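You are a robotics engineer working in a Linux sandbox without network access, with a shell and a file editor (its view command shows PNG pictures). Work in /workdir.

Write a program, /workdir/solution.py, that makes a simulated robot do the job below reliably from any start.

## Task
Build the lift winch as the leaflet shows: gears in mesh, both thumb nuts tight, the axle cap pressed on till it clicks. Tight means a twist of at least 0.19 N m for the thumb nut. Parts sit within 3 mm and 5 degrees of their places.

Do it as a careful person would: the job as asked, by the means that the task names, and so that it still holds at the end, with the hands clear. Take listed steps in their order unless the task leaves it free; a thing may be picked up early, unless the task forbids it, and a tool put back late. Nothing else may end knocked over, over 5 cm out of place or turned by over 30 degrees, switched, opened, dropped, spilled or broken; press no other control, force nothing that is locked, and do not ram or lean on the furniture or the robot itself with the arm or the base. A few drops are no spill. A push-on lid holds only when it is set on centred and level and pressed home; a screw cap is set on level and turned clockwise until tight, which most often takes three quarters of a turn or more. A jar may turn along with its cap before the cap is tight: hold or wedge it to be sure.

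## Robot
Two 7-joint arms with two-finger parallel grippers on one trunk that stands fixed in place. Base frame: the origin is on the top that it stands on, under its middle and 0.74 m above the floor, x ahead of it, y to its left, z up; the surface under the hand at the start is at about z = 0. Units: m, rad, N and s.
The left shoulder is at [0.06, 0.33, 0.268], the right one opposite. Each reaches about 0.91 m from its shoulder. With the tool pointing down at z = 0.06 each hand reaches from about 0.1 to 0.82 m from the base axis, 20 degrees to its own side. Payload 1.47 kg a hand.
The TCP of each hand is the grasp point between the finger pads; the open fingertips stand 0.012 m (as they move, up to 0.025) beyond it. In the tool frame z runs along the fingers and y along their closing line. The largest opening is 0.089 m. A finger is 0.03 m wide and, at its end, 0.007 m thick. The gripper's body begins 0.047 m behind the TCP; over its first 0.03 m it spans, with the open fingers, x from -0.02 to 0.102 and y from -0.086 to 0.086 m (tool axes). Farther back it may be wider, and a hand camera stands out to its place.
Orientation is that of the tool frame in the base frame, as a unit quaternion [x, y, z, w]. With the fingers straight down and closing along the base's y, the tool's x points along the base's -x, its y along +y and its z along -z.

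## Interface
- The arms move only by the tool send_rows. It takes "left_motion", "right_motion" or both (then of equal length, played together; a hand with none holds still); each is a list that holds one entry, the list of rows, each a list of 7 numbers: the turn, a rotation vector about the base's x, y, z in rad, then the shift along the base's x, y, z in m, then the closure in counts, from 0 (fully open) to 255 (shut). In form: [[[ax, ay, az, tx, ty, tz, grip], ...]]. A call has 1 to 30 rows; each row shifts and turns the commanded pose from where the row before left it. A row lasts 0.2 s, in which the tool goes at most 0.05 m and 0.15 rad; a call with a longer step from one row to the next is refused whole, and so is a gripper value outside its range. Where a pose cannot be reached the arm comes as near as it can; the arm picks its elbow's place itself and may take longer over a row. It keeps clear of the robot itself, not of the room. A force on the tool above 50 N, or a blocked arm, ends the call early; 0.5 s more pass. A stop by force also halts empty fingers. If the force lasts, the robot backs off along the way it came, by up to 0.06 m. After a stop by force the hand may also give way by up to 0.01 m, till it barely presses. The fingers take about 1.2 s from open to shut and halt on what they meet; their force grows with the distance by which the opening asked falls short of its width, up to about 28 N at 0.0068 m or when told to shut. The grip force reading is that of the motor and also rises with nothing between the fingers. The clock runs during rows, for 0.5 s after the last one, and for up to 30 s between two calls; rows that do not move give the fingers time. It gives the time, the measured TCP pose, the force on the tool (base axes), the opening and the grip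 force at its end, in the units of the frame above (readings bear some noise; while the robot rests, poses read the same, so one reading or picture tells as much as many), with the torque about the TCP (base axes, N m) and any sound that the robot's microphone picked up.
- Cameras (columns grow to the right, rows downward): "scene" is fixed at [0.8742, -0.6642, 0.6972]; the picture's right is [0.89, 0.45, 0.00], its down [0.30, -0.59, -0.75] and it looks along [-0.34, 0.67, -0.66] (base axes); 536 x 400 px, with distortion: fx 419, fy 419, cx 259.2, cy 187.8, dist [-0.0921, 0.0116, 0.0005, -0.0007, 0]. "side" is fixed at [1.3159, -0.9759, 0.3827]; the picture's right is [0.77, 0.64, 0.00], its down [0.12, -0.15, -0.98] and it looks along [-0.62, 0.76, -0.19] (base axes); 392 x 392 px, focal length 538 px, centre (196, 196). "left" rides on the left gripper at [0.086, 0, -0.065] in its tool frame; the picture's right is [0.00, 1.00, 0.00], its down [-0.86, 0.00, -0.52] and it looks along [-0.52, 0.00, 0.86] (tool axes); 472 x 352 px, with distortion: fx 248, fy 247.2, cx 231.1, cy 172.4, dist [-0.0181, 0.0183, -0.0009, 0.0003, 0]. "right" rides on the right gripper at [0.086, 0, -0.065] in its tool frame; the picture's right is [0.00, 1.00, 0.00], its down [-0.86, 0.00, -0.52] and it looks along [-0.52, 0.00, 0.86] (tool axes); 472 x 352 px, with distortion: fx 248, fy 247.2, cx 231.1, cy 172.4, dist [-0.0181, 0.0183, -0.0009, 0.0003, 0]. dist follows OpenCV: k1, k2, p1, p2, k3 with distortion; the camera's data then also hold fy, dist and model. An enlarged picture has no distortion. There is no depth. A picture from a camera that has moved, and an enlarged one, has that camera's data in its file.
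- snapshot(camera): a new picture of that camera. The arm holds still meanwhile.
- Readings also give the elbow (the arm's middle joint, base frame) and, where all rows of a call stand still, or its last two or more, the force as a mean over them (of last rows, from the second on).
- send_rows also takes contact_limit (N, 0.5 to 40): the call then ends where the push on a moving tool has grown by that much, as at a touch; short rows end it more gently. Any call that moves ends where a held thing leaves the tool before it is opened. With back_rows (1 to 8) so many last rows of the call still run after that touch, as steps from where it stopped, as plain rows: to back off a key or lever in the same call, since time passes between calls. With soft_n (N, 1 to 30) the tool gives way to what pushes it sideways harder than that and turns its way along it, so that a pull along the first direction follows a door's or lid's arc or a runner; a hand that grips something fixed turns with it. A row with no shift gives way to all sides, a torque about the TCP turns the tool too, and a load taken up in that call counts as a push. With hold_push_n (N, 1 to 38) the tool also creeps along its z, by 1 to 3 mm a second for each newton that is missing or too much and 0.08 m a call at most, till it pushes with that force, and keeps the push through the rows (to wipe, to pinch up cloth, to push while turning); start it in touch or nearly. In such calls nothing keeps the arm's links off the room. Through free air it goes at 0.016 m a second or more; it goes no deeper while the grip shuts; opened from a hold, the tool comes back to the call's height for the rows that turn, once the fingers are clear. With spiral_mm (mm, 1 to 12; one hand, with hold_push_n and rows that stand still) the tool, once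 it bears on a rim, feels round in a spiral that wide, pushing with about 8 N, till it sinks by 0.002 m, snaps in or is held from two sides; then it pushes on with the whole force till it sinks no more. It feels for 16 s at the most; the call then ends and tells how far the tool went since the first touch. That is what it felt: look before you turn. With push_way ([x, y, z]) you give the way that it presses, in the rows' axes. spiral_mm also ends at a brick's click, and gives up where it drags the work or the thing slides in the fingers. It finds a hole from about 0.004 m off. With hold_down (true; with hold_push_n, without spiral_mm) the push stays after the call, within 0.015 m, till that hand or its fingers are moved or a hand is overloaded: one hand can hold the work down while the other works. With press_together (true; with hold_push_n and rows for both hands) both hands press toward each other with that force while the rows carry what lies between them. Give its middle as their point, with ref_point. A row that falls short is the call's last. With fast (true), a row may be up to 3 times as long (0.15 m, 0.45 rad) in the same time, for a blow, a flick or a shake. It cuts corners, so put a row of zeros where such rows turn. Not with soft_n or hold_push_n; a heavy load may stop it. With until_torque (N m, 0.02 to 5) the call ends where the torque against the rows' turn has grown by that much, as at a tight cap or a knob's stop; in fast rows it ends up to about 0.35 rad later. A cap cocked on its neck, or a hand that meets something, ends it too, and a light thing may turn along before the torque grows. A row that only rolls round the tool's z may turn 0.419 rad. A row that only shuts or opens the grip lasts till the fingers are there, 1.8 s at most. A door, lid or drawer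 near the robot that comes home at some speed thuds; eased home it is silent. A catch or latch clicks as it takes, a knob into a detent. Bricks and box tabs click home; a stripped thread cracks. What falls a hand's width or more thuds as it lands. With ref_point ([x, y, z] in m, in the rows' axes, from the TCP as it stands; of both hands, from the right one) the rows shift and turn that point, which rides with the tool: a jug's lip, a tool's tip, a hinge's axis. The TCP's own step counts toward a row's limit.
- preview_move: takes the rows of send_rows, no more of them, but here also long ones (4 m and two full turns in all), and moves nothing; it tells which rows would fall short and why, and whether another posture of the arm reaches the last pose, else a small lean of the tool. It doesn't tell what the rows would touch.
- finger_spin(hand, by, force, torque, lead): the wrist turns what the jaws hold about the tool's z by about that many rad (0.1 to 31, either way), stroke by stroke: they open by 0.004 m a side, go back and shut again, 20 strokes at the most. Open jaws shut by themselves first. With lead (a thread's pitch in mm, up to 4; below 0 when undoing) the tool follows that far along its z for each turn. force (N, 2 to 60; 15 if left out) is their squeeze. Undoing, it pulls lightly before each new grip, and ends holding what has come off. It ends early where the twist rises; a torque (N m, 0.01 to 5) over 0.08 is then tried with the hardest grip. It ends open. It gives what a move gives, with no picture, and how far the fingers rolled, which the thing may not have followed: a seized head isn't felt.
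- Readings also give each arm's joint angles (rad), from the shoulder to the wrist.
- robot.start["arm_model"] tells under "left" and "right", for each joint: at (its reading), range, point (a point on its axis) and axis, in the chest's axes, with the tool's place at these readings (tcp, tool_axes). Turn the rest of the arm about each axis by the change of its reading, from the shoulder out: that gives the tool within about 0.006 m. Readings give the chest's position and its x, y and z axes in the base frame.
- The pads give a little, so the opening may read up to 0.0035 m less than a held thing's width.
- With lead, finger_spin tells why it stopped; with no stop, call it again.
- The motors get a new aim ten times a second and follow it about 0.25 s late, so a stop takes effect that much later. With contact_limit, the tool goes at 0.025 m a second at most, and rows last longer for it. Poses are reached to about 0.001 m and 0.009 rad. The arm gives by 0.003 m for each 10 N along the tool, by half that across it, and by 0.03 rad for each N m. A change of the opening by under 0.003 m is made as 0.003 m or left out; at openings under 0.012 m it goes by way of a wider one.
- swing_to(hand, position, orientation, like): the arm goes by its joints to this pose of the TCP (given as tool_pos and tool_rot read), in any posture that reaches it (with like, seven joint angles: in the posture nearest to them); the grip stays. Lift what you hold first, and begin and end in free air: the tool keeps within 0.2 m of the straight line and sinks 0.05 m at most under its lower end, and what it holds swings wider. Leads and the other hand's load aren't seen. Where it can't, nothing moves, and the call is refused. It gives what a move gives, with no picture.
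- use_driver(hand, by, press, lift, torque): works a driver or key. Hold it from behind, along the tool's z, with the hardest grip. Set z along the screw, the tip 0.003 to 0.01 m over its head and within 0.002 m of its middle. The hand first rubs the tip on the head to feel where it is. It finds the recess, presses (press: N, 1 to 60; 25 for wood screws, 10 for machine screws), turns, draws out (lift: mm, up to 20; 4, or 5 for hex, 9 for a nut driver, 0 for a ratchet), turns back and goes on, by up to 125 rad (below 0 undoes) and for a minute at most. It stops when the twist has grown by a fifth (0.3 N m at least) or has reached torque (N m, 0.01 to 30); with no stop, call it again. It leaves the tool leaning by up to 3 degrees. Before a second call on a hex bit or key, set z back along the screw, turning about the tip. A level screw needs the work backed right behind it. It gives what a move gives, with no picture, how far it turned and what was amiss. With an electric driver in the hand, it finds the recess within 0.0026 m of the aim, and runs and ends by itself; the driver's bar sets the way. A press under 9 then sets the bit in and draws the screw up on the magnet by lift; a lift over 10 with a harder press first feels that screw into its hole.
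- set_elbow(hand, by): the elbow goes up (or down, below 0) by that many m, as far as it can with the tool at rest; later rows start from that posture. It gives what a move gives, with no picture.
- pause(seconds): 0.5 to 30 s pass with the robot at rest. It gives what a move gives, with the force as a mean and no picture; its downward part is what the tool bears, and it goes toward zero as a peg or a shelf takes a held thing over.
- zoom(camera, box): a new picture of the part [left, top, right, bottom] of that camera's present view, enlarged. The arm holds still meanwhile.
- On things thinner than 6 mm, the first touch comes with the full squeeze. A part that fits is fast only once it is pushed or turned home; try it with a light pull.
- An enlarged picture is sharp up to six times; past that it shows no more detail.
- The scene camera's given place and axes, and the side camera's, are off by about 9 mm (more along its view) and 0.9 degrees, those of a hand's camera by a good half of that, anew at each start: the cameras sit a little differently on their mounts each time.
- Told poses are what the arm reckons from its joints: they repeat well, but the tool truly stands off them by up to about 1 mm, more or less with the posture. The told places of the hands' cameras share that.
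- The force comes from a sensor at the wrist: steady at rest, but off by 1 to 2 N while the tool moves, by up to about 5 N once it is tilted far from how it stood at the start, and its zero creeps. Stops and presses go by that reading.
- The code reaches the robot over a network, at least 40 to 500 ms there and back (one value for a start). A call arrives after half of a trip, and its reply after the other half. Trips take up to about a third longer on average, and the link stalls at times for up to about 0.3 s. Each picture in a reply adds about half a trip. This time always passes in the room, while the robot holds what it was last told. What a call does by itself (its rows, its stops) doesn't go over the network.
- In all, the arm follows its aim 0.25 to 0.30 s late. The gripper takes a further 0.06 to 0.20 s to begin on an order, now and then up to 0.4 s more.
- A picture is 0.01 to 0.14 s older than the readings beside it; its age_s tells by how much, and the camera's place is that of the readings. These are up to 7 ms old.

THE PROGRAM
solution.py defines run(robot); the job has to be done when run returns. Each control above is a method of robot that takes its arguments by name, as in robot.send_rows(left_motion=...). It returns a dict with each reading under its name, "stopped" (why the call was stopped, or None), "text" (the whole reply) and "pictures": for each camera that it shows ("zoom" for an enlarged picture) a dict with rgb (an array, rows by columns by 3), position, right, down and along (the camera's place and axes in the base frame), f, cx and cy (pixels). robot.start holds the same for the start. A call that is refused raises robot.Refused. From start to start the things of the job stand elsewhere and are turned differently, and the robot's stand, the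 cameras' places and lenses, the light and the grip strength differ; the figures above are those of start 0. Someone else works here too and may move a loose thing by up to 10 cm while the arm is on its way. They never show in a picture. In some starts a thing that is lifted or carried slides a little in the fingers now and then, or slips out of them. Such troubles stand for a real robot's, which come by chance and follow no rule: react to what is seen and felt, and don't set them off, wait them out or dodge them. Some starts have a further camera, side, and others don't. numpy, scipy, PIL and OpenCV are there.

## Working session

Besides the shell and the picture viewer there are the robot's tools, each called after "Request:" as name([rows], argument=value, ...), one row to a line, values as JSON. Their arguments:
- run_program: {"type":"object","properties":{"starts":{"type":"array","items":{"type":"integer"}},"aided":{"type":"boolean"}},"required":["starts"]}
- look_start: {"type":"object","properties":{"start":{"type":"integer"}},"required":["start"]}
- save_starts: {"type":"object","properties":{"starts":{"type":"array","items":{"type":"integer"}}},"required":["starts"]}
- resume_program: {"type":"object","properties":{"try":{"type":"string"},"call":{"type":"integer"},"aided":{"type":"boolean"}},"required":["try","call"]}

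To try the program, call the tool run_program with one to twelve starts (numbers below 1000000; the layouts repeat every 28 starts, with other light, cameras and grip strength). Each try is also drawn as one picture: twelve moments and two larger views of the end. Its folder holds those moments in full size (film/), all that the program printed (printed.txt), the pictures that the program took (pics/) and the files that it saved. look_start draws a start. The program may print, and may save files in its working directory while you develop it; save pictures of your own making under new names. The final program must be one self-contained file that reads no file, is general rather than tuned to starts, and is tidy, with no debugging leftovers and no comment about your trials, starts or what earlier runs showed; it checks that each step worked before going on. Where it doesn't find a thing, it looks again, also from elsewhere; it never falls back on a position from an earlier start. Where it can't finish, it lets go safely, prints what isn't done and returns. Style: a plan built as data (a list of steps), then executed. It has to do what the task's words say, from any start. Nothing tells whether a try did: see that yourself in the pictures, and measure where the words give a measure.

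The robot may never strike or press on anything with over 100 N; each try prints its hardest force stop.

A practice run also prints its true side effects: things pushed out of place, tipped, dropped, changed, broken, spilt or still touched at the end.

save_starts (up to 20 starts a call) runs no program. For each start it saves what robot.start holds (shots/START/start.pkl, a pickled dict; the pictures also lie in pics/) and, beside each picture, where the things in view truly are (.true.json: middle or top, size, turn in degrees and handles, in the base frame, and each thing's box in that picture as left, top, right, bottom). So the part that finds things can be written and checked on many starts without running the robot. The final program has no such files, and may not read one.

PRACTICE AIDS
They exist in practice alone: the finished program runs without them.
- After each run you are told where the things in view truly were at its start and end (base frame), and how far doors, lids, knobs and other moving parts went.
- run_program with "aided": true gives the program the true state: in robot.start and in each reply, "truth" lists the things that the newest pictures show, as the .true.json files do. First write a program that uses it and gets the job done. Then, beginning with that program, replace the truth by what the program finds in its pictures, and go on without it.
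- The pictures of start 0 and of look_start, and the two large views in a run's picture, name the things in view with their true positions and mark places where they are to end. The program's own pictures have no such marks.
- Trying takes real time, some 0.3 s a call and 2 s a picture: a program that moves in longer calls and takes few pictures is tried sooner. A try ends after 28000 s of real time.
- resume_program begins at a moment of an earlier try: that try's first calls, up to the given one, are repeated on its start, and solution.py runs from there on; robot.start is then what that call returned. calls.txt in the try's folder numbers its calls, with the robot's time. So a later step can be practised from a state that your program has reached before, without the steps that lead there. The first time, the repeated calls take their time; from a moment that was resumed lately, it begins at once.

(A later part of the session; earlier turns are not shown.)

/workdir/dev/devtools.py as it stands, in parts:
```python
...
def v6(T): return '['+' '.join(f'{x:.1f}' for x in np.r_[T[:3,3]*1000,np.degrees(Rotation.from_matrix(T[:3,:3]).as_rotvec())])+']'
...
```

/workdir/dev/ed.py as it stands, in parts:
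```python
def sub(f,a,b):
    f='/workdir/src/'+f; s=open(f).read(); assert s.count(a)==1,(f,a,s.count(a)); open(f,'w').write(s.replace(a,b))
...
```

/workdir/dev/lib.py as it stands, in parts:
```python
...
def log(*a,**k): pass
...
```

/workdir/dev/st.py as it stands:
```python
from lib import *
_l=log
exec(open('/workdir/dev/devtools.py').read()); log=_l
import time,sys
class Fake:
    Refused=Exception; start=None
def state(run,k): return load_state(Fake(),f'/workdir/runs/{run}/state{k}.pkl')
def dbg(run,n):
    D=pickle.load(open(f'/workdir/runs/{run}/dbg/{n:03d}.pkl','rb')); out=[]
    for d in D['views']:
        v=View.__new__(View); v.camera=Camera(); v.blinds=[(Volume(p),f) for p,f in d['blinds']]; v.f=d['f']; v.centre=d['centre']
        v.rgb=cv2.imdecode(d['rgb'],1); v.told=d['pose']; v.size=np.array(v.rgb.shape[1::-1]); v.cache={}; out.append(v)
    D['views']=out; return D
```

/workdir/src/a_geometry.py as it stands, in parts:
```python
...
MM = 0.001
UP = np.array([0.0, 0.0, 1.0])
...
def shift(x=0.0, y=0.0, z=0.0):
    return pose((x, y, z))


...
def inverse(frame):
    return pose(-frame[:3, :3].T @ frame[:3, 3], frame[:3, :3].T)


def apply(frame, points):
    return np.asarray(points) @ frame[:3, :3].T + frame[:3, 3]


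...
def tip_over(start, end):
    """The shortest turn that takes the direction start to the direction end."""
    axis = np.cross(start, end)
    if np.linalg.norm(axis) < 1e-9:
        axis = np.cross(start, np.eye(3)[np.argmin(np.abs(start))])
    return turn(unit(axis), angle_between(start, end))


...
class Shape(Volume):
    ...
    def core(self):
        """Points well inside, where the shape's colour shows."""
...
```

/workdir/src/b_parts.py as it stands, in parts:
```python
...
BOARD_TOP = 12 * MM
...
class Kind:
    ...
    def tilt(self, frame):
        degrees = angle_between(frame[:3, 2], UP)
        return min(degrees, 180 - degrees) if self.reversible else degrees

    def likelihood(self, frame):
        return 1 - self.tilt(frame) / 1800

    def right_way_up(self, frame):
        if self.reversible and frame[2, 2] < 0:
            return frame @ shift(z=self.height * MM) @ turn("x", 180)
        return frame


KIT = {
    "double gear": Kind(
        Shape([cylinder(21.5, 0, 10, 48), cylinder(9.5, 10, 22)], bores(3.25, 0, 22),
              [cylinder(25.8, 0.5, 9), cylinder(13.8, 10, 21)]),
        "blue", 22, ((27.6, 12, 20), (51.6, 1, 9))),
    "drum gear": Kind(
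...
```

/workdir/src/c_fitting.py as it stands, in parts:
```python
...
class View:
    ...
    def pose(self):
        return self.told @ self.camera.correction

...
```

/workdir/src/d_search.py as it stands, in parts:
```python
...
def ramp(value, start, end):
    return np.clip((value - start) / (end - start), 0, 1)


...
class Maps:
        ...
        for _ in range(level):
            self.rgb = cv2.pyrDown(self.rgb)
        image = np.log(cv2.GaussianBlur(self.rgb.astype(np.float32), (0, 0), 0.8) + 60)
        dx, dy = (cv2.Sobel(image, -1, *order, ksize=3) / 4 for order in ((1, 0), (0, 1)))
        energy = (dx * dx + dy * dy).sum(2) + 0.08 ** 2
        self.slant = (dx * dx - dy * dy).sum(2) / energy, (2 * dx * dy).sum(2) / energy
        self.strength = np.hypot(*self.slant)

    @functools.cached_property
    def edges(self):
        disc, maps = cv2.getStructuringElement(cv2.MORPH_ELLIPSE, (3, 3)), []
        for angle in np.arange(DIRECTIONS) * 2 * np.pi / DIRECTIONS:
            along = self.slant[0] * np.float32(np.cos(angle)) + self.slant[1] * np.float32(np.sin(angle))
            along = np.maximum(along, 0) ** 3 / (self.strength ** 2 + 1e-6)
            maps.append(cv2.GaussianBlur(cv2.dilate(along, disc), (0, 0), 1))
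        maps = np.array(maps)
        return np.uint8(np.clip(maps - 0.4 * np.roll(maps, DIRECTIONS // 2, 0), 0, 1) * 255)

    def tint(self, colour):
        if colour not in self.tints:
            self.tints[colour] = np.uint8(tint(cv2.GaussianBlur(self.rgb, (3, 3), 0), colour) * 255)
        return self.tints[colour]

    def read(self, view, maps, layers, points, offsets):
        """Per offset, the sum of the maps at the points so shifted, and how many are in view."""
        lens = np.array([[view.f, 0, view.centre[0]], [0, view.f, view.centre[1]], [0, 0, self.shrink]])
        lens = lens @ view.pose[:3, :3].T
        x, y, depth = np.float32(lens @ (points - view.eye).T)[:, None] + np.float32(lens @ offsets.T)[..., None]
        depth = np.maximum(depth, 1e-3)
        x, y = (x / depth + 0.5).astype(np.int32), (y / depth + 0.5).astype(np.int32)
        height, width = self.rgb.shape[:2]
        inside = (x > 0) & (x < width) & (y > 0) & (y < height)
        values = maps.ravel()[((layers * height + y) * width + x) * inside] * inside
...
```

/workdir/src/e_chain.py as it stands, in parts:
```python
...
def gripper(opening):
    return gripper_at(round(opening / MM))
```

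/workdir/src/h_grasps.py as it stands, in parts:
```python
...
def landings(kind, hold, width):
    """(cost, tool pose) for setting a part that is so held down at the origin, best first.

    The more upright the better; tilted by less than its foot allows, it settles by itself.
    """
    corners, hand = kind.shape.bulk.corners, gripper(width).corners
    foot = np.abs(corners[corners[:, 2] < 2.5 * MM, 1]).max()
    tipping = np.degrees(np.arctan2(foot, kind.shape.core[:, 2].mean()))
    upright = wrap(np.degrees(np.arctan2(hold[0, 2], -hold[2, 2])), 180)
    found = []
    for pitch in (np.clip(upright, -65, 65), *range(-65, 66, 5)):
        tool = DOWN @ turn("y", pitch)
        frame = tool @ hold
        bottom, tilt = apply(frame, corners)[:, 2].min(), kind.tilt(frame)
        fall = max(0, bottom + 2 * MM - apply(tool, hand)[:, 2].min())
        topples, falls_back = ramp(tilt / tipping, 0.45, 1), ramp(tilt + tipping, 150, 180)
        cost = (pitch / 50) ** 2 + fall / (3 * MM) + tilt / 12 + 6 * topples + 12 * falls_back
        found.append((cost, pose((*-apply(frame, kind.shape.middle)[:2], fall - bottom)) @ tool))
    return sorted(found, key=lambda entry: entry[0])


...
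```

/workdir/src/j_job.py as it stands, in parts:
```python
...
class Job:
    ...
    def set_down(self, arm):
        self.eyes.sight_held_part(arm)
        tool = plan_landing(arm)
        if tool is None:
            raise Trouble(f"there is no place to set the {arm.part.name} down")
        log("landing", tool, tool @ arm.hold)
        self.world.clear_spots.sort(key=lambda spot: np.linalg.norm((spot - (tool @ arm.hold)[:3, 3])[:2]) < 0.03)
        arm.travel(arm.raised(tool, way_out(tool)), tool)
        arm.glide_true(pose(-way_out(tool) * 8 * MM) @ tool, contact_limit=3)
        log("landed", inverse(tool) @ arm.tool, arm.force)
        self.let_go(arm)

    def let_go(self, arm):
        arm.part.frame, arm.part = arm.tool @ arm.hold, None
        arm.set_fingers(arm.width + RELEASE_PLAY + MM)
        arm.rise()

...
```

```bash
cd /workdir && cat src/a_geometry.py
```

```text
import contextlib
import functools
import itertools
import re
from dataclasses import dataclass, field

import cv2
import numpy as np
from scipy.spatial.transform import Rotation

MM = 0.001
UP = np.array([0.0, 0.0, 1.0])


# --------------------------------------------------------------------------------------
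# Poses (4 x 4 matrices)
# --------------------------------------------------------------------------------------

def pose(position=(0, 0, 0), rotation=None):
    result = np.eye(4)
    result[:3, 3] = position
    if rotation is not None:
        result[:3, :3] = rotation
    return result


def shift(x=0.0, y=0.0, z=0.0):
    return pose((x, y, z))


def turn(axis, degrees):
    """A turn about the origin; axis is 'x', 'y', 'z' or a unit vector."""
    vector = np.eye(3)["xyz".index(axis)] if isinstance(axis, str) else np.asarray(axis)
    return pose(rotation=cv2.Rodrigues(vector * np.radians(degrees))[0])


def nudge(step):
    """The pose for three shifts followed by a rotation vector."""
    return pose(step[:3], cv2.Rodrigues(np.array(step[3:6], float))[0])


def inverse(frame):
    return pose(-frame[:3, :3].T @ frame[:3, 3], frame[:3, :3].T)


def apply(frame, points):
    return np.asarray(points) @ frame[:3, :3].T + frame[:3, 3]


def unit(vectors):
    return vectors / np.maximum(np.linalg.norm(vectors, axis=-1, keepdims=True), 1e-12)


def rotation_between(start, end):
    return Rotation.from_matrix(end[:3, :3] @ start[:3, :3].T).as_rotvec()


def angle_between(first, second):
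    return np.degrees(np.arccos(np.clip(np.dot(unit(first), unit(second)), -1, 1)))


def tip_over(start, end):
    """The shortest turn that takes the direction start to the direction end."""
    axis = np.cross(start, end)
    if np.linalg.norm(axis) < 1e-9:
        axis = np.cross(start, np.eye(3)[np.argmin(np.abs(start))])
    return turn(unit(axis), angle_between(start, end))


def heading(vector):
    return np.degrees(np.arctan2(vector[1], vector[0]))


def wrap(degrees, period=360.0):
    return (degrees + period / 2) % period - period / 2


# --------------------------------------------------------------------------------------
# Shapes: convex pieces that give edges to look for and volumes to keep clear of
# --------------------------------------------------------------------------------------

def circle(radius, at=(0, 0), sides=24):
    angles = np.arange(sides) * 2 * np.pi / sides
    return np.c_[np.cos(angles), np.sin(angles)] * radius + at


def oblong(x0, x1, y0, y1):
    return np.array([(x0, y0), (x1, y0), (x1, y1), (x0, y1)], float)


def square(side):
    return oblong(-side / 2, side / 2, -side / 2, side / 2)


def ring(outline, z):
    return np.c_[outline, np.full(len(outline), float(z))] * MM


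def prism(outline, z0, z1):
    return np.array([ring(outline, z0), ring(outline, z1)])


def lathe(*profile, at=(0, 0), sides=24):
    """A round convex piece through the (radius, height) pairs, from the bottom up."""
    return np.array([ring(circle(radius, at, sides), z) for radius, z in profile])


def face_normals(rings):
    """Outward normals of a piece's bands of faces, its two ends included."""
    sides = unit(np.cross(np.roll(rings, -1, 1)[:-1] - rings[:-1], rings[1:] - rings[:-1]))
    end = unit(np.cross(rings[0, 1] - rings[0, 0], rings[0, 2] - rings[0, 1]))
    ends = np.tile(end, (1, rings.shape[1], 1))
    return np.concatenate([-ends, sides, ends])


class Volume:
    """A union of convex pieces, each given as a stack of rings."""

    def __init__(self, pieces):
        self.pieces = pieces
        planes = []
        for rings in pieces:
            normals = face_normals(rings)
            corners = np.concatenate([rings[:1], rings])
            found = np.concatenate([normals, (normals * corners).sum(2, keepdims=True)], 2)
            planes.append(np.vstack([found[0, :1], found[1:-1].reshape(-1, 4), found[-1, :1]]))
        self.first = np.cumsum([0] + [len(group) for group in planes[:-1]])
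        self.boxes = np.array([len(group) == 6 for group in planes])
        self.planes = np.vstack(planes)
        self.corners = np.vstack([rings.reshape(-1, 3) for rings in pieces])
        self.low, self.high = self.corners.min(0), self.corners.max(0)
        self.middle = (self.low + self.high) / 2
        self.radius = np.linalg.norm(self.corners - self.middle, axis=1).max()

    def skin(self):
        """Points along all edges."""
        points = []
        for rings in self.pieces:
            for starts, ends in ((rings, np.roll(rings, -1, 1)), (rings[:-1], rings[1:])):
                for start, end in zip(starts.reshape(-1, 3), ends.reshape(-1, 3)):
                    count = min(int(np.linalg.norm(end - start) / (4 * MM)) + 1, 40)
                    points.append(np.linspace(start, end, count, endpoint=False))
        return np.vstack(points)

    def distance(self, points):
        """How far each point lies outside (below zero: inside); a bit less near round edges."""
        heights = points @ self.planes[:, :3].T - self.planes[:, 3]
        over_face = np.maximum.reduceat(heights, self.first, 1)
        over_edge = np.sqrt(np.add.reduceat(np.maximum(heights, 0) ** 2, self.first, 1))
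        return np.where(self.boxes & (over_face > 0), over_edge, over_face).min(1)

    def gap(self, other, frame, enough=25 * MM):
        """The distance to another volume that stands at frame, but no more than enough."""
        if np.linalg.norm(apply(frame, other.middle) - self.middle) > self.radius + other.radius + enough:
            return enough
        for volume, points in ((self, apply(frame, other.skin)), (other, apply(inverse(frame), self.skin))):
            near = ((points > volume.low - enough) & (points < volume.high + enough)).all(1)
            if near.any():
                enough = min(enough, volume.distance(points[near]).min())
        return enough

    def clear_share(self, points, eye, skin=0.15 * MM):
        """How much of the line from the eye to each point is free, up to the first piece."""
        if not len(points):
            return np.zeros(0)
        start = (self.planes[:, :3] @ eye - self.planes[:, 3] + skin).astype(np.float32)
        slope = ((points - eye) @ self.planes[:, :3].T).astype(np.float32)
        slope[slope == 0] = 1e-12
        crossing = -start / slope
        enter = np.maximum(np.maximum.reduceat(np.where(slope < 0, crossing, 0), self.first, 1), 0)
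        leave = np.minimum(np.minimum.reduceat(np.where(slope > 0, crossing, 1), self.first, 1), 1)
        return np.where(enter < leave, enter, 1).min(1)

    def hides(self, points, eye):
        return self.clear_share(points, eye) < 1


class Shape(Volume):
    """A volume with the edges that a camera sees on it.

    marks are (ring, facing) pairs: bores and dots on faces that look up (1) or down (-1).
    hulls are further pieces that take up room, but whose own edges are not looked for.
    """

    def __init__(self, pieces, marks=(), hulls=(), spacing=2.0):
        super().__init__(list(pieces))
        self.bulk = Volume(list(pieces) + list(hulls))
        edges = []
        for rings in pieces:
            normals = face_normals(rings)
            for level, corners in enumerate(rings):
                edges += zip(corners, np.roll(corners, -1, 0), normals[level], normals[level + 1])
            for low, high, band in zip(rings, rings[1:], normals[1:]):
                edges += zip(low, high, band, np.roll(band, 1, 0))
        for corners, facing in marks:
            edges += [(start, end, UP * facing, UP * facing)
                      for start, end in zip(corners, np.roll(corners, -1, 0))]
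        samples = []
        for start, end, one, other in edges:
            count = max(1, round(np.linalg.norm(end - start) / (spacing * MM)))
            samples += [np.r_[start + (end - start) * (k + 0.5) / count, end - start, one, other]
                        for k in range(count)]
        samples = np.array(samples)
        self.points, self.tangents = samples[:, :3], unit(samples[:, 3:6])
        self.normals = samples[:, 6:9], samples[:, 9:]
        bend = (self.normals[0] * self.normals[1]).sum(1)
        self.sharp = (bend < 0.8) | (bend > 0.9999)

    def core(self):
        """Points well inside, where the shape's colour shows."""
        sizes = np.array([np.prod(np.ptp(rings, (0, 1))) ** (2 / 3) for rings in self.pieces])
        random, points = np.random.default_rng(0), []
        for rings, count in zip(self.pieces, np.round(40 * sizes / sizes.sum()).astype(int)):
            corners = rings.reshape(-1, 3)
            mixtures = random.dirichlet(np.full(len(corners), 1.5 / len(corners)), count)
            points.append(0.85 * mixtures @ corners + 0.15 * corners.mean(0))
        return np.vstack(points)

    def edges(self, eye, most=np.inf):
        """The edge samples that face the eye (given in the shape's own frame)."""
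        sight = unit(eye - self.points)
        one, other = ((normals * sight).sum(1) for normals in self.normals)
        outline = (one > 0) != (other > 0)
        chosen = np.flatnonzero(outline | (self.sharp & (np.minimum(one, other) > 0.1)))
        chosen = chosen[::int(len(chosen) / most) + 1]
        return chosen[~self.bulk.hides(self.points[chosen], eye)]
```

```bash
cd /workdir/dev && export OMP_NUM_THREADS=1 OPENBLAS_NUM_THREADS=1 && cat > tmp.py <<'EOF'
from ed import *
sub('b_parts.py','''    def likelihood(self, frame):''','''    @functools.cached_property
    def tipping(self):
        """The tilt up to which it falls back onto its foot."""
        corners = self.shape.bulk.corners
        foot = np.abs(corners[corners[:, 2] < 2.5 * MM, 1]).max()
        return np.degrees(np.arctan2(foot, self.shape.core[:, 2].mean()))

    def settled(self, frame):
        """Where it is likely to come to rest when it is let go over the board at this pose."""
        if self.tilt(frame) > self.tipping:
            return frame
        frame = self.right_way_up(frame)
        edge = pose(min(apply(frame, self.shape.bulk.corners), key=lambda corner: corner[2]))
        upright = edge @ tip_over(frame[:3, 2], UP) @ inverse(edge) @ frame
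        return shift(z=BOARD_TOP - upright[2, 3]) @ upright

    def likelihood(self, frame):''')
sub('h_grasps.py','''    corners, hand = kind.shape.bulk.corners, gripper(width).corners
    foot = np.abs(corners[corners[:, 2] < 2.5 * MM, 1]).max()
    tipping = np.degrees(np.arctan2(foot, kind.shape.core[:, 2].mean()))
''','''    corners, hand, tipping = kind.shape.bulk.corners, gripper(width).corners, kind.tipping
''')
sub('h_grasps.py','''        cost = (pitch / 50) ** 2 + fall / (3 * MM) + tilt / 12 + 6 * topples + 12 * falls_back
''','''        tumbles = ramp(tilt, 70, 76) * (tipping > 70)  # a flat gear does not stop on its rim
        cost = (pitch / 50) ** 2 + fall / (3 * MM) + tilt / 12 + 6 * topples + 12 * falls_back + 4 * tumbles
''')
sub('j_job.py','''        log("landed", inverse(tool) @ arm.tool, arm.force)
        self.let_go(arm)
''','''        log("landed", inverse(tool) @ arm.tool, arm.force)
        part = arm.part
        self.let_go(arm)
        part.frame = part.kind.settled(part.frame)
''')
EOF
python tmp.py && cat > tmp.py <<'EOF'
from st import *
def F(v): return pose(np.array(v[:3])*MM,Rotation.from_rotvec(np.radians(v[3:])).as_matrix())
for n,a,b in (('double gear',[495.1,-20.3,36.0,-66.5,27.6,39.3],[497.3,-36.2,12]),('drum gear',[479.1,-62.4,36.0,-55.6,-53.2,-77.2],[479.7,-81,12.1]),('drum gear',[591.0,125.7,35.1,58.7,-77.4,136.6],[580.7,141.7,11.6]),
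   ('thumb nut',[514.1,213.1,15.9,16.9,26.0,-53.1],[515.7,213.1,13]),('winch crank',[557.0,84.4,21.7,71.3,-42.3,102.3],[554.6,89.7,12.9]),('axle cap',[591.0,-313.2,14.8,-12.0,22.6,60.6],[590.3,-313.3,10.9]),('black pillar',[475,118,63,179,0,0],[475,118,12])):
    print(n,v6(KIT[n].settled(F(a))),b)
EOF
python tmp.py; cat ../src/c_fitting.py ../src/d_search.py ../src/e_chain.py
```

```text
double gear [495.1 -36.9 12.0 0.0 -0.0 45.2] [497.3, -36.2, 12]
drum gear [478.8 -79.0 12.0 0.0 0.0 -89.6] [479.7, -81, 12.1]
drum gear [582.8 140.2 12.0 0.0 0.0 164.8] [580.7, 141.7, 11.6]
thumb nut [513.8 213.6 12.0 0.0 0.0 -54.4] [515.7, 213.1, 13]
winch crank [557.0 84.4 21.7 71.3 -42.3 102.3] [554.6, 89.7, 12.9]
axle cap [590.6 -313.8 12.0 -0.0 0.0 61.6] [590.3, -313.3, 10.9]
black pillar [475.0 117.1 12.0 -0.0 0.0 0.0] [475, 118, 12]


# --------------------------------------------------------------------------------------
# Pictures, and fitting shapes to them
# --------------------------------------------------------------------------------------

class Camera:
    """How a camera truly sits, as a correction to its told pose."""

    def __init__(self, leeway=(20, 3)):
        self.correction = np.eye(4)
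        self.leeway = leeway  # how large the correction may be, in mm and degrees


class View:
    """One picture, freed of distortion. blinds are (volume, pose) pairs that hide things."""

    def __init__(self, picture, camera, blinds=()):
        self.camera, self.blinds = camera, list(blinds)
        self.f = float(picture["f"])
        self.centre = np.array([picture["cx"], picture["cy"]], float) - 0.5
        self.rgb = np.ascontiguousarray(picture["rgb"])
        if picture.get("dist") is not None:
            lens = np.array([[self.f, 0, self.centre[0]], [0, self.f, self.centre[1]], [0, 0, 1]])
            true_lens = lens.copy()
            true_lens[1, 1] = picture.get("fy", self.f)
            self.rgb = cv2.undistort(self.rgb, true_lens, np.array(picture["dist"], float), None, lens)
        axes = np.array([picture["right"], picture["down"], picture["along"]]).T
        self.told = pose(picture["position"], Rotation.from_matrix(axes).as_matrix())
        self.size = np.array(self.rgb.shape[1::-1])
        self.cache = {}

    @property
    def pose(self):
        return self.told @ self.camera.correction

    @property
    def eye(self):
        return self.pose[:3, 3]

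    def project(self, points):
        local = apply(inverse(self.pose), points)
        return local[..., :2] / np.maximum(local[..., 2:], 1e-3) * self.f + self.centre

    def scale(self, point):
        """Pixels per metre at the point."""
        return self.f / max(apply(inverse(self.pose), point)[2], 0.02)

    def rays(self, pixels):
        flat = (np.asarray(pixels, float) - self.centre) / self.f
        return unit(np.concatenate([flat, np.ones_like(flat[..., :1])], -1) @ self.pose[:3, :3].T)

    def on_level(self, pixels, z):
        rays = self.rays(pixels)
        return self.eye + rays * (z - self.eye[2]) / np.minimum(rays[..., 2:], -1e-3)

    def shows(self, points, blinds=(), border=3):
        pixels = self.project(points)
        shown = ((pixels > border) & (pixels < self.size - 1 - border)).all(1)
        for volume, frame in [*self.blinds, *blinds]:
            back = inverse(frame)
            local, eye = apply(back, points), apply(back, self.eye)
            off_line = np.linalg.norm(np.cross(unit(local - eye), volume.middle - eye), axis=1)
            near = shown & (off_line < volume.radius)
            shown[near] = ~volume.hides(local[near], eye)
        return shown

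    def smooth(self, sigma):
        """The picture blurred, on a scale that gives dark and bright edges a like weight."""
        sigma = 0.7 * 2.0 ** max(0, round(np.log2(sigma / 0.7)))
        if sigma not in self.cache:
            blurred = cv2.GaussianBlur(self.rgb.astype(np.float32), (0, 0), sigma)
            self.cache[sigma] = np.log(blurred + 60)
        return self.cache[sigma]


def stitch(tiles):
    """Join enlarged pictures that were taken from one place into a single picture."""
    f = tiles[0]["f"]
    spans = np.array([[-tile["cx"], -tile["cy"], tile["rgb"].shape[1] - tile["cx"],
                       tile["rgb"].shape[0] - tile["cy"]] for tile in tiles])
    spans *= f / np.array([[tile["f"]] for tile in tiles])
    centre = -spans[:, :2].min(0)
    width, height = (spans[:, 2:].max(0) + centre).astype(int)
    rgb = np.zeros((height, width, 3), np.uint8)
    for border in (cv2.BORDER_REPLICATE, cv2.BORDER_TRANSPARENT):
        for tile, span in zip(tiles, spans):
            scale = f / tile["f"]
            x, y = span[:2] + centre + (scale - 1) / 2
            cv2.warpAffine(tile["rgb"], np.array([[scale, 0, x], [0, scale, y]]), (width, height), rgb,
                           cv2.INTER_LINEAR, border)
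    return dict(tiles[0], rgb=rgb, cx=centre[0], cy=centre[1])


def sample(image, pixels):
    grid = pixels.astype(np.float32)
    return cv2.remap(image, grid[..., 0], grid[..., 1], cv2.INTER_LINEAR, None, cv2.BORDER_REPLICATE)


def seen_edges(shape, frame, view, blinds=()):
    """The shape's edge samples in the view: points in its own frame, pixels and edge normals."""
    chosen = shape.edges(apply(inverse(frame), view.eye))
    chosen = chosen[view.shows(apply(frame, shape.points[chosen]), blinds)]
    points = shape.points[chosen]
    pixels = view.project(apply(frame, points))
    along = unit(view.project(apply(frame, points + shape.tangents[chosen] * 0.1 * MM)) - pixels)
    return points, pixels, along[:, ::-1] * (1, -1)


def edges_across(view, pixels, normals, reach):
    """The three best edges within reach of each pixel along its normal: offsets and weights."""
    step = max(0.6, reach / 10)
    count = int(np.ceil(reach / step)) + 2
    image = view.smooth(step)
    offsets = np.arange(-count, count + 1) * step
    line = pixels[:, None] + offsets[:, None] * normals[:, None]
    aside = normals[:, None, ::-1] * (1, -1) * step
    left, middle, right = (sample(image, line + aside * k) for k in (-1, 0, 1))
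    profile = (left + middle + right) / 3
    across = np.linalg.norm(profile[:, 2:] - profile[:, :-2], axis=2)
    along = np.linalg.norm(right - left, axis=2)[:, 1:-1]
    before, here, after = across[:, :-2], across[:, 1:-1], across[:, 2:]
    straight = np.clip(1.25 - 1.6 * along[:, 1:-1] / (here + 1e-6), 0, 1)
    strength = here ** 2 / (here ** 2 + 0.05 ** 2) * straight
    strength *= (here > before) & (here >= after) & (here > 0.25 * across.max(1, keepdims=True))
    places = offsets[2:-2] + step * 0.5 * (before - after) / np.minimum(before - 2 * here + after, -1e-6)
    best = np.argsort(-strength * np.exp(-0.5 * (offsets[2:-2] / reach) ** 2), 1)[:, :3]
    return np.take_along_axis(places, best, 1), np.take_along_axis(strength, best, 1)


class Matches:
    """A shape's edge samples in one view, each with the picture's edges near it."""

    def __init__(self, shape, frame, view, reach, blinds=(), fixed=False):
        self.view, self.fixed = view, frame if fixed else None
        self.points, self.pixels, self.normals = seen_edges(shape, frame, view, blinds)
        self.scale = view.scale(apply(frame, shape.middle))
        self.reach = max(reach * self.scale, 1.8)
        if len(self.points):
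            self.offsets, self.weights = edges_across(view, self.pixels, self.normals, self.reach)

    def errors(self, frame, tolerance):
        """Each sample's distance to its likeliest edge in pixels, and the trust in it."""
        moved = ((self.view.project(apply(frame, self.points)) - self.pixels) * self.normals).sum(1)
        errors = self.offsets - moved[:, None]
        trust = self.weights / (1 + (errors / tolerance) ** 2) ** 2
        best = trust.argmax(1)[:, None]
        return np.take_along_axis(errors, best, 1)[:, 0], np.take_along_axis(trust, best, 1)[:, 0]

    def slopes(self, frame, middle):
        """How the samples move with the shape (about its middle) and with the camera."""
        camera = self.view.pose
        world = apply(frame, self.points)
        local = apply(inverse(camera), world)
        depth = local[:, 2:]
        inward = -(self.normals * local[:, :2]).sum(1, keepdims=True) / depth
        pull = np.hstack([self.normals, inward]) * self.view.f / depth
        push = pull @ camera[:3, :3].T * (self.fixed is None)
        return np.hstack([push, np.cross(world - middle, push), -pull, -np.cross(local, pull)])


def fit(shape, frame, views, reaches=(3, 1.5, 0.7), blinds=(), leeway=(20, 30), axes=np.eye(3),
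        camera=None, anchors=()):
    """Move the shape till its edges lie on the pictures' edges, searched within reaches (mm).

    leeway is how far the first pose may be off, in mm and degrees, as a whole or along and
    about the axes. Given a camera, its correction is fitted too, also to the anchors: known
    (shape, pose, view). Returns the pose and the share of the edges that the pictures bear out.
    """
    first, free, camera = frame, 12 if camera else 6, camera or Camera()
    stiffness = np.diag(np.repeat([1, 1, camera.leeway[0] * MM, np.radians(camera.leeway[1])], 3) ** -2.0)
    for block, spread in ((slice(0, 3), np.multiply(leeway[0], MM)), (slice(3, 6), np.radians(leeway[1]))):
        stiffness[block, block] = axes * spread ** -2.0 @ axes.T
    for reach in reaches:
        matches = [Matches(shape, frame, view, reach * MM, blinds) for view in views]
        matches += [Matches(*anchor, reach * MM, fixed=True) for anchor in anchors]
        matches = [match for match in matches if len(match.points)]
        for narrowing in (0.8, 0.5, 0.35, 0.35):
            middle = apply(frame, shape.middle)
            drift = np.r_[middle - apply(first, shape.middle), rotation_between(first, frame),
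                          camera.correction[:3, 3], rotation_between(np.eye(4), camera.correction)]
            curvature, gradient = stiffness.copy(), -stiffness @ drift
            for match in matches:
                tolerance, place = match.reach * narrowing, frame if match.fixed is None else match.fixed
                errors, trust = match.errors(place, tolerance)
                slopes = match.slopes(place, middle)
                slopes[:, 6:] *= match.view.camera is camera
                weighted = slopes.T * trust / (2 * tolerance) ** 2
                curvature += weighted @ slopes
                gradient += weighted @ errors
            step = np.linalg.solve(curvature[:free, :free], gradient[:free])
            frame = pose(middle) @ nudge(step) @ pose(-middle) @ frame
            if free == 12:
                camera.correction = camera.correction @ nudge(step[6:])
    trust = [match.errors(frame, max(1.2, 0.6 * MM * match.scale))[1] for match in matches if match.fixed is None]
    return frame, float(sum(map(np.sum, trust)) / (sum(map(len, trust)) + 10))


# --------------------------------------------------------------------------------------
# Searching pictures for shapes
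# --------------------------------------------------------------------------------------

DIRECTIONS = 8


def ramp(value, start, end):
    return np.clip((value - start) / (end - start), 0, 1)


def tint(rgb, colour):
    """How well each pixel fits the colour, from 0 to 1."""
    red, green, blue = np.moveaxis(np.log(rgb.astype(np.float32) + 8), -1, 0)
    warmth, yellow, light = red - green, green - blue, np.exp(green) - 8
    ruddy = ramp(warmth - 0.35 * yellow, 0.12, 0.3)
    neutral = ramp(warmth, 0.36, 0.26) * ramp(yellow, -0.2, -0.1)
    return {
        "red": lambda: ruddy,
        "blue": lambda: ramp(-yellow - warmth, 0.08, 0.25),
        "gold": lambda: np.maximum(ramp(yellow, 0.52, 0.72) * (1 - ruddy), 0.7 * ramp(light, 225, 245)),
        "wood": lambda: ramp(warmth, 0, 0.07) * ramp(yellow, 0.12, 0.22) * ramp(yellow, 1.0, 0.75) * (1 - ruddy),
        "black": lambda: neutral * ramp(yellow, 0.6, 0.4) * ramp(light, 125, 60),
        "white": lambda: neutral * ramp(yellow, 0.36, 0.22) * ramp(warmth, -0.09, -0.01) * ramp(light, 70, 130),
        "any": lambda: np.ones_like(light),
        "green": lambda: ramp(warmth, 0.12, 0.04) * neutral * ramp(light, 230, 170),
    }[colour]()


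class Maps:
    """A picture, shrunk by a power of two, as maps of edges by direction and of colours."""

    def __init__(self, rgb, level):
        self.rgb, self.shrink, self.tints = rgb, 2 ** level, {}
        for _ in range(level):
            self.rgb = cv2.pyrDown(self.rgb)
        image = np.log(cv2.GaussianBlur(self.rgb.astype(np.float32), (0, 0), 0.8) + 60)
        dx, dy = (cv2.Sobel(image, -1, *order, ksize=3) / 4 for order in ((1, 0), (0, 1)))
        energy = (dx * dx + dy * dy).sum(2) + 0.08 ** 2
        self.slant = (dx * dx - dy * dy).sum(2) / energy, (2 * dx * dy).sum(2) / energy
        self.strength = np.hypot(*self.slant)

    def edges(self):
        disc, maps = cv2.getStructuringElement(cv2.MORPH_ELLIPSE, (3, 3)), []
        for angle in np.arange(DIRECTIONS) * 2 * np.pi / DIRECTIONS:
            along = self.slant[0] * np.float32(np.cos(angle)) + self.slant[1] * np.float32(np.sin(angle))
            along = np.maximum(along, 0) ** 3 / (self.strength ** 2 + 1e-6)
            maps.append(cv2.GaussianBlur(cv2.dilate(along, disc), (0, 0), 1))
        maps = np.array(maps)
        return np.uint8(np.clip(maps - 0.4 * np.roll(maps, DIRECTIONS // 2, 0), 0, 1) * 255)

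    def tint(self, colour):
        if colour not in self.tints:
            self.tints[colour] = np.uint8(tint(cv2.GaussianBlur(self.rgb, (3, 3), 0), colour) * 255)
        return self.tints[colour]

    def read(self, view, maps, layers, points, offsets):
        """Per offset, the sum of the maps at the points so shifted, and how many are in view."""
        lens = np.array([[view.f, 0, view.centre[0]], [0, view.f, view.centre[1]], [0, 0, self.shrink]])
        lens = lens @ view.pose[:3, :3].T
        x, y, depth = np.float32(lens @ (points - view.eye).T)[:, None] + np.float32(lens @ offsets.T)[..., None]
        depth = np.maximum(depth, 1e-3)
        x, y = (x / depth + 0.5).astype(np.int32), (y / depth + 0.5).astype(np.int32)
        height, width = self.rgb.shape[:2]
        inside = (x > 0) & (x < width) & (y > 0) & (y < height)
        values = maps.ravel()[((layers * height + y) * width + x) * inside] * inside
        return values.sum(1) / 255, inside.sum(1)


def maps_of(view, point, grain):
    """The view's maps in which grain (m) at the point takes up two or three pixels."""
    level = max(0, round(np.log2(view.scale(point) * grain / 2.5)))
    if ("maps", level) not in view.cache:
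        view.cache["maps", level] = Maps(view.rgb, level)
    return view.cache["maps", level]


def lattice(reach, spacing, third=(0,)):
    """Points in a disc, at each of the heights."""
    line = np.arange(-(reach // spacing), reach // spacing + 1) * spacing
    points = np.array(list(itertools.product(line, line, third)))
    return points[np.hypot(points[:, 0], points[:, 1]) <= reach + spacing / 2]


def colour_factor(share):
    return 0.2 + 0.8 * ramp(share, 0.1, 0.65)


def scan(thing, frame, offsets, views, grain):
    """A rough score for the thing at the frame, for each shift of it."""
    sums = np.zeros((2, 2, len(offsets)))
    for view in views:
        maps, eye = maps_of(view, apply(frame, thing.shape.middle), grain), apply(inverse(frame), view.eye)
        chosen = thing.shape.edges(eye, 70)
        points = apply(frame, thing.shape.points[chosen])
        along = view.project(points + thing.shape.tangents[chosen] @ frame[:3, :3].T * MM) - view.project(points)
        layers = np.round(np.arctan2(along[:, 0], -along[:, 1]) / np.pi * DIRECTIONS).astype(np.int32) % DIRECTIONS
        core = apply(frame, thing.shape.core)
        for total, images, which, where in ((sums[0], maps.edges, layers, points),
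                                            (sums[1], maps.tint(thing.colour), 0, core)):
            found, count = maps.read(view, images, which, where, offsets)
            total += found, count + 0.1 * (len(where) - count)
    edges, colour = sums[:, 0] / (sums[:, 1] + 1)
    return edges * colour_factor(colour)


def colour_share(thing, frame, views, blinds):
    core = apply(frame, thing.shape.core)
    pixels = [(view, view.project(core[view.shows(core, blinds)])) for view in views]
    shares = [tint(sample(view.rgb, found[None])[0], thing.colour) for view, found in pixels if len(found)]
    return np.concatenate(shares).mean() if shares else 0.0


def refine(thing, frame, views, grain, blinds=(), **options):
    """The thing's pose near the frame, and a score from 0 to 1."""
    reaches = [reach for reach in grain / MM * np.array([1.6, 1, 0.5, 0.25, 0.12]) if reach > 0.45]
    frame, edges = fit(thing.shape, frame, views, reaches, blinds, **options)
    return frame, edges * colour_factor(colour_share(thing, frame, views, blinds))


def best_of(found):
    """The (pose, score) with the highest score."""
    return max(found, key=lambda entry: entry[1], default=(None, 0.0))


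def locate(thing, frames, offsets, views, grain, blinds=(), tries=4, allowed=None, **options):
    """The best (pose, score) among the frames, each shifted by each of the offsets."""
    rough = []
    for frame in frames:
        scores = scan(thing, frame, offsets, views, grain)
        for _ in range(1 + tries // len(frames)):
            best = scores.argmax()
            rough.append((scores[best], pose(offsets[best]) @ frame))
            scores[np.linalg.norm(offsets - offsets[best], axis=1) < 3 * grain] = 0
    rough = [frame for _, frame in sorted(rough, key=lambda entry: -entry[0])]
    rough = itertools.islice(filter(allowed, rough) if allowed else rough, tries)
    found = [refine(thing, frame, views, grain, blinds, **options) for frame in rough]
    return best_of(entry for entry in found if not allowed or allowed(entry[0]))


@functools.cache
def resting_poses(kind, upright):
    """Ways for a part to stand, or else to lean or lie, on z = 0 with its middle over the origin."""
    step = np.clip(np.degrees(6 * MM / kind.shape.radius), 12, 26)
    rolls = np.arange(0, kind.period or 1, 15 if upright else 45)
    tilts = [0] if upright else np.linspace(0, 90, round(90 / step) + 1)[1:]
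    if not upright and not kind.reversible:
        tilts = [*tilts, *(180 - tilts[-2::-1]), 180]
    if kind.flats and not upright:
        tilts, rolls = (22, 90, 158, 180), (0, 90, 180, 270)
    frames = []
    for tilt in tilts:
        around = 360 if kind.flats and tilt else 360 * np.sin(np.radians(tilt)) + 1
        for bearing, roll in itertools.product(np.linspace(0, 360, int(around / step) + 1, endpoint=False), rolls):
            frame = turn("z", bearing) @ turn("y", tilt) @ turn("z", roll) @ pose(-kind.shape.middle)
            frames.append(shift(z=-apply(frame, kind.shape.bulk.corners)[:, 2].min()) @ frame)
    return frames


def blurred_at(image, pixels, sigma):
    small = cv2.resize(np.float32(image), None, fx=0.25, fy=0.25, interpolation=cv2.INTER_AREA)
    columns, rows = np.minimum(pixels // 4, np.array(small.shape[::-1]) - 1).astype(int).T
    return cv2.GaussianBlur(small, (0, 0), sigma / 4)[rows, columns]


def promise(views, area, blinds, colour, size):
    """How much each point of the area looks like something of that colour and size."""
    total, witnesses = np.zeros((2, len(area)))
    for view in views:
        middle = view.on_level(view.centre, 0)
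        maps, shown = maps_of(view, middle, 2 * MM), view.shows(area, blinds, 12)
        pixels, spread = view.project(area[shown]) / maps.shrink, size * view.scale(middle) / maps.shrink
        strength, *leanings = (blurred_at(each, pixels, spread / 2) for each in (maps.strength, *maps.slant))
        share = blurred_at(maps.tint(colour), pixels, spread / 5) / 255
        total[shown] += np.sqrt(np.abs(strength - np.hypot(*leanings))) * (np.minimum(share, 0.8) + 0.05)
        witnesses += shown
    return total / (witnesses + 0.5)


def peaks(area, values, apart, count):
    """The points of the area with the highest values, no two of them close together."""
    values, found = values.copy(), []
    for _ in range(count):
        found.append(area[values.argmax()] * (1, 1, 0))
        values[np.hypot(*(area - found[-1])[:, :2].T) < apart] = -np.inf
    return found


# --------------------------------------------------------------------------------------
# An arm's joints
# --------------------------------------------------------------------------------------

DOWN = turn("y", 180)


def skew(vector):
    return np.cross(np.eye(3), vector)


class Chain:
    """Forward and inverse kinematics, from the arm model that the robot tells."""

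    def __init__(self, model, chest, side):
        self.side = side  # 1 for the left arm, -1 for the right one
        self.at = np.array(model["at"])
        self.limits = np.array(model["range"])
        self.points = apply(chest, model["point"])
        self.axes = unit(np.array(model["axis"]) @ chest[:3, :3].T)
        self.tool = chest @ pose(model["tcp"], Rotation.from_matrix(np.array(model["tool_axes"]).T).as_matrix())
        self.skews = np.array([skew(axis) for axis in self.axes])
        self.squares = self.skews @ self.skews
        self.owners, self.centres, self.radii = map(np.array, zip(*self.casing()))

    def casing(self):
        """Balls that cover the links: the link, the centre and the radius of each."""
        _, shoulder, upper, elbow, wrist, _, flange = self.points
        rising, inward = unit(upper - shoulder), -self.side * self.axes[1]
        fore = self.axes[4] * np.sign(self.axes[4] @ (wrist - elbow))
        for along, aside, radius in ((0, 85, 56), (60, 85, 62), (120, 75, 70), (150, 20, 60), (210, 0, 50)):
            yield 1, shoulder + (rising * along + inward * aside) * MM, radius * MM
        for aside in (-0.05, 0, 0.05):
            yield 2, elbow + self.axes[3] * aside, 0.048
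        for back in (0.25, 0.19, 0.12, 0.06, 0):
            yield 4, wrist - fore * back, 0.047
        yield 4, wrist - self.side * self.axes[5] * 0.04, 0.042
        for back in (0.185, 0.25):
            yield 5, apply(self.tool, (0, 0, -back)), 0.048

    def balls(self, joints):
        links = self.links(joints)[self.owners]
        return np.einsum("kij,kj->ki", links[:, :3, :3], self.centres) + links[:, :3, 3]

    def links(self, joints):
        """How far each link has moved from where the model has it."""
        angles = (joints - self.at)[:, None, None]
        links = np.tile(np.eye(4), (7, 1, 1))
        links[:, :3, :3] += np.sin(angles) * self.skews + (1 - np.cos(angles)) * self.squares
        links[:, :3, 3] = self.points - np.einsum("kij,kj->ki", links[:, :3, :3], self.points)
        for k in range(1, 7):
            links[k] = links[k - 1] @ links[k]
        return links

    def tool_at(self, joints):
        return self.links(joints)[-1] @ self.tool

    def solve(self, goal, joints, free=range(7)):
        """Joint angles near the given ones that reach the goal, or None."""
        joints, free = np.array(joints, float), list(free)
        for _ in range(30):
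            links = self.links(joints)
            tool = links[-1] @ self.tool
            error = np.r_[goal[:3, 3] - tool[:3, 3], 0.3 * cv2.Rodrigues(goal[:3, :3] @ tool[:3, :3].T)[0].ravel()]
            if np.abs(error).max() < 0.2 * MM:
                return joints
            axes = np.einsum("kij,kj->ki", links[:, :3, :3], self.axes)
            points = np.einsum("kij,kj->ki", links[:, :3, :3], self.points) + links[:, :3, 3]
            slopes = np.hstack([np.cross(axes, tool[:3, 3] - points), 0.3 * axes])[free]
            step = slopes @ np.linalg.solve(slopes.T @ slopes + 1e-4 * np.eye(6), error)
            joints[free] += step * min(1, 0.6 / np.abs(step).max())
        return None

    def spare(self, joints):
        """How far the joint nearest to its limit is from it."""
        return min((joints - self.limits[:, 0]).min(), (self.limits[:, 1] - joints).min())

    def postures(self, goal, spare=0.1):
        """Joint angles that reach the goal, with the elbow up and swivelled to either side."""
        wrist = apply(goal, (0, 0, -0.25)) - self.points[0]
        bearing = -self.side * np.arctan2(wrist[1], wrist[0])
        for swivel in (0, -0.45, -0.9, -1.35, 0.45, 0.9):
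            seed = np.array([bearing - swivel, 0.2, swivel, 1.7, 0, 1.24, 0])
            tool = self.tool_at(seed)
            roll = inverse(tool) @ tip_over(goal[:3, 2], tool[:3, 2]) @ goal
            seed[6] = np.arctan2(roll[1, 0], roll[0, 0]) * np.sign(self.axes[6] @ self.tool[:3, 2])
            joints = self.solve(goal, seed, (0, 1, 3, 4, 5, 6))
            if joints is None and swivel == 0:
                return
            if joints is not None:
                joints[[4, 6]] = wrap(joints[[4, 6]], 2 * np.pi)
                if self.spare(joints) > spare:
                    yield joints


# --------------------------------------------------------------------------------------
# The gripper, in mm in its tool frame
# --------------------------------------------------------------------------------------

OPENINGS = (0, 10.3, 19, 36.7, 54.2, 68.4, 88.8)
COUNTS = (255, 225, 200, 150, 100, 60, 0)
FINGERTIPS = (24.7, 25.5, 25.5, 24.9, 22.4, 19.5, 13)  # how far they reach beyond the TCP
PAD_HALF_WIDTH, PAD_LENGTH = 15 * MM, 38 * MM


def fingertip(opening):
    return np.interp(opening / MM, OPENINGS, FINGERTIPS) * MM


def fingers(millimetres):
    inner, tip, palm = millimetres / 2, fingertip(millimetres * MM) / MM, 50 + 0.4 * millimetres
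    pieces = [prism(oblong(-15, 15, inner, inner + 7), tip - 16, tip),
              prism(oblong(-15, 15, inner, inner + 13), tip - 38, tip - 16),
              np.array([ring(oblong(-18, 18, 8, palm), -47),
                        ring(oblong(-15, 15, inner + 2, inner + 22), tip - 38)])]
    return pieces + [apply(turn("z", 180), piece) for piece in pieces]


def jaws(opening):
    """The two fingertips as the hand's camera sees them."""
    inner, tip = opening / MM / 2, fingertip(opening) / MM - 2.2
    pieces = [prism(oblong(-15, 15, inner + 2, inner + 7), tip - 37.5, tip),
              prism(oblong(-14, 14, inner, inner + 2), tip - 36.5, tip - 1)]
    return Shape(pieces + [apply(turn("z", 180), piece) for piece in pieces], spacing=1.5)


def under_fingers(opening):
    inner, tip = opening / MM / 2, fingertip(opening) / MM
    piece = prism(oblong(-15, 15, inner, inner + 7), tip, tip + 10)
    return Shape([piece, apply(turn("z", 180), piece)])


@functools.cache
def gripper_at(millimetres):
    palm = 50 + 0.4 * millimetres
    return Shape(fingers(millimetres) + [prism(oblong(-30, 30, -palm, palm), -80, -47),
                                         prism(oblong(0, 104, -25, 25), -110, -52),
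                                         prism(oblong(-57, 42, -55, 55), -150, -77)], spacing=3)


def gripper(opening):
    return gripper_at(round(opening / MM))
```

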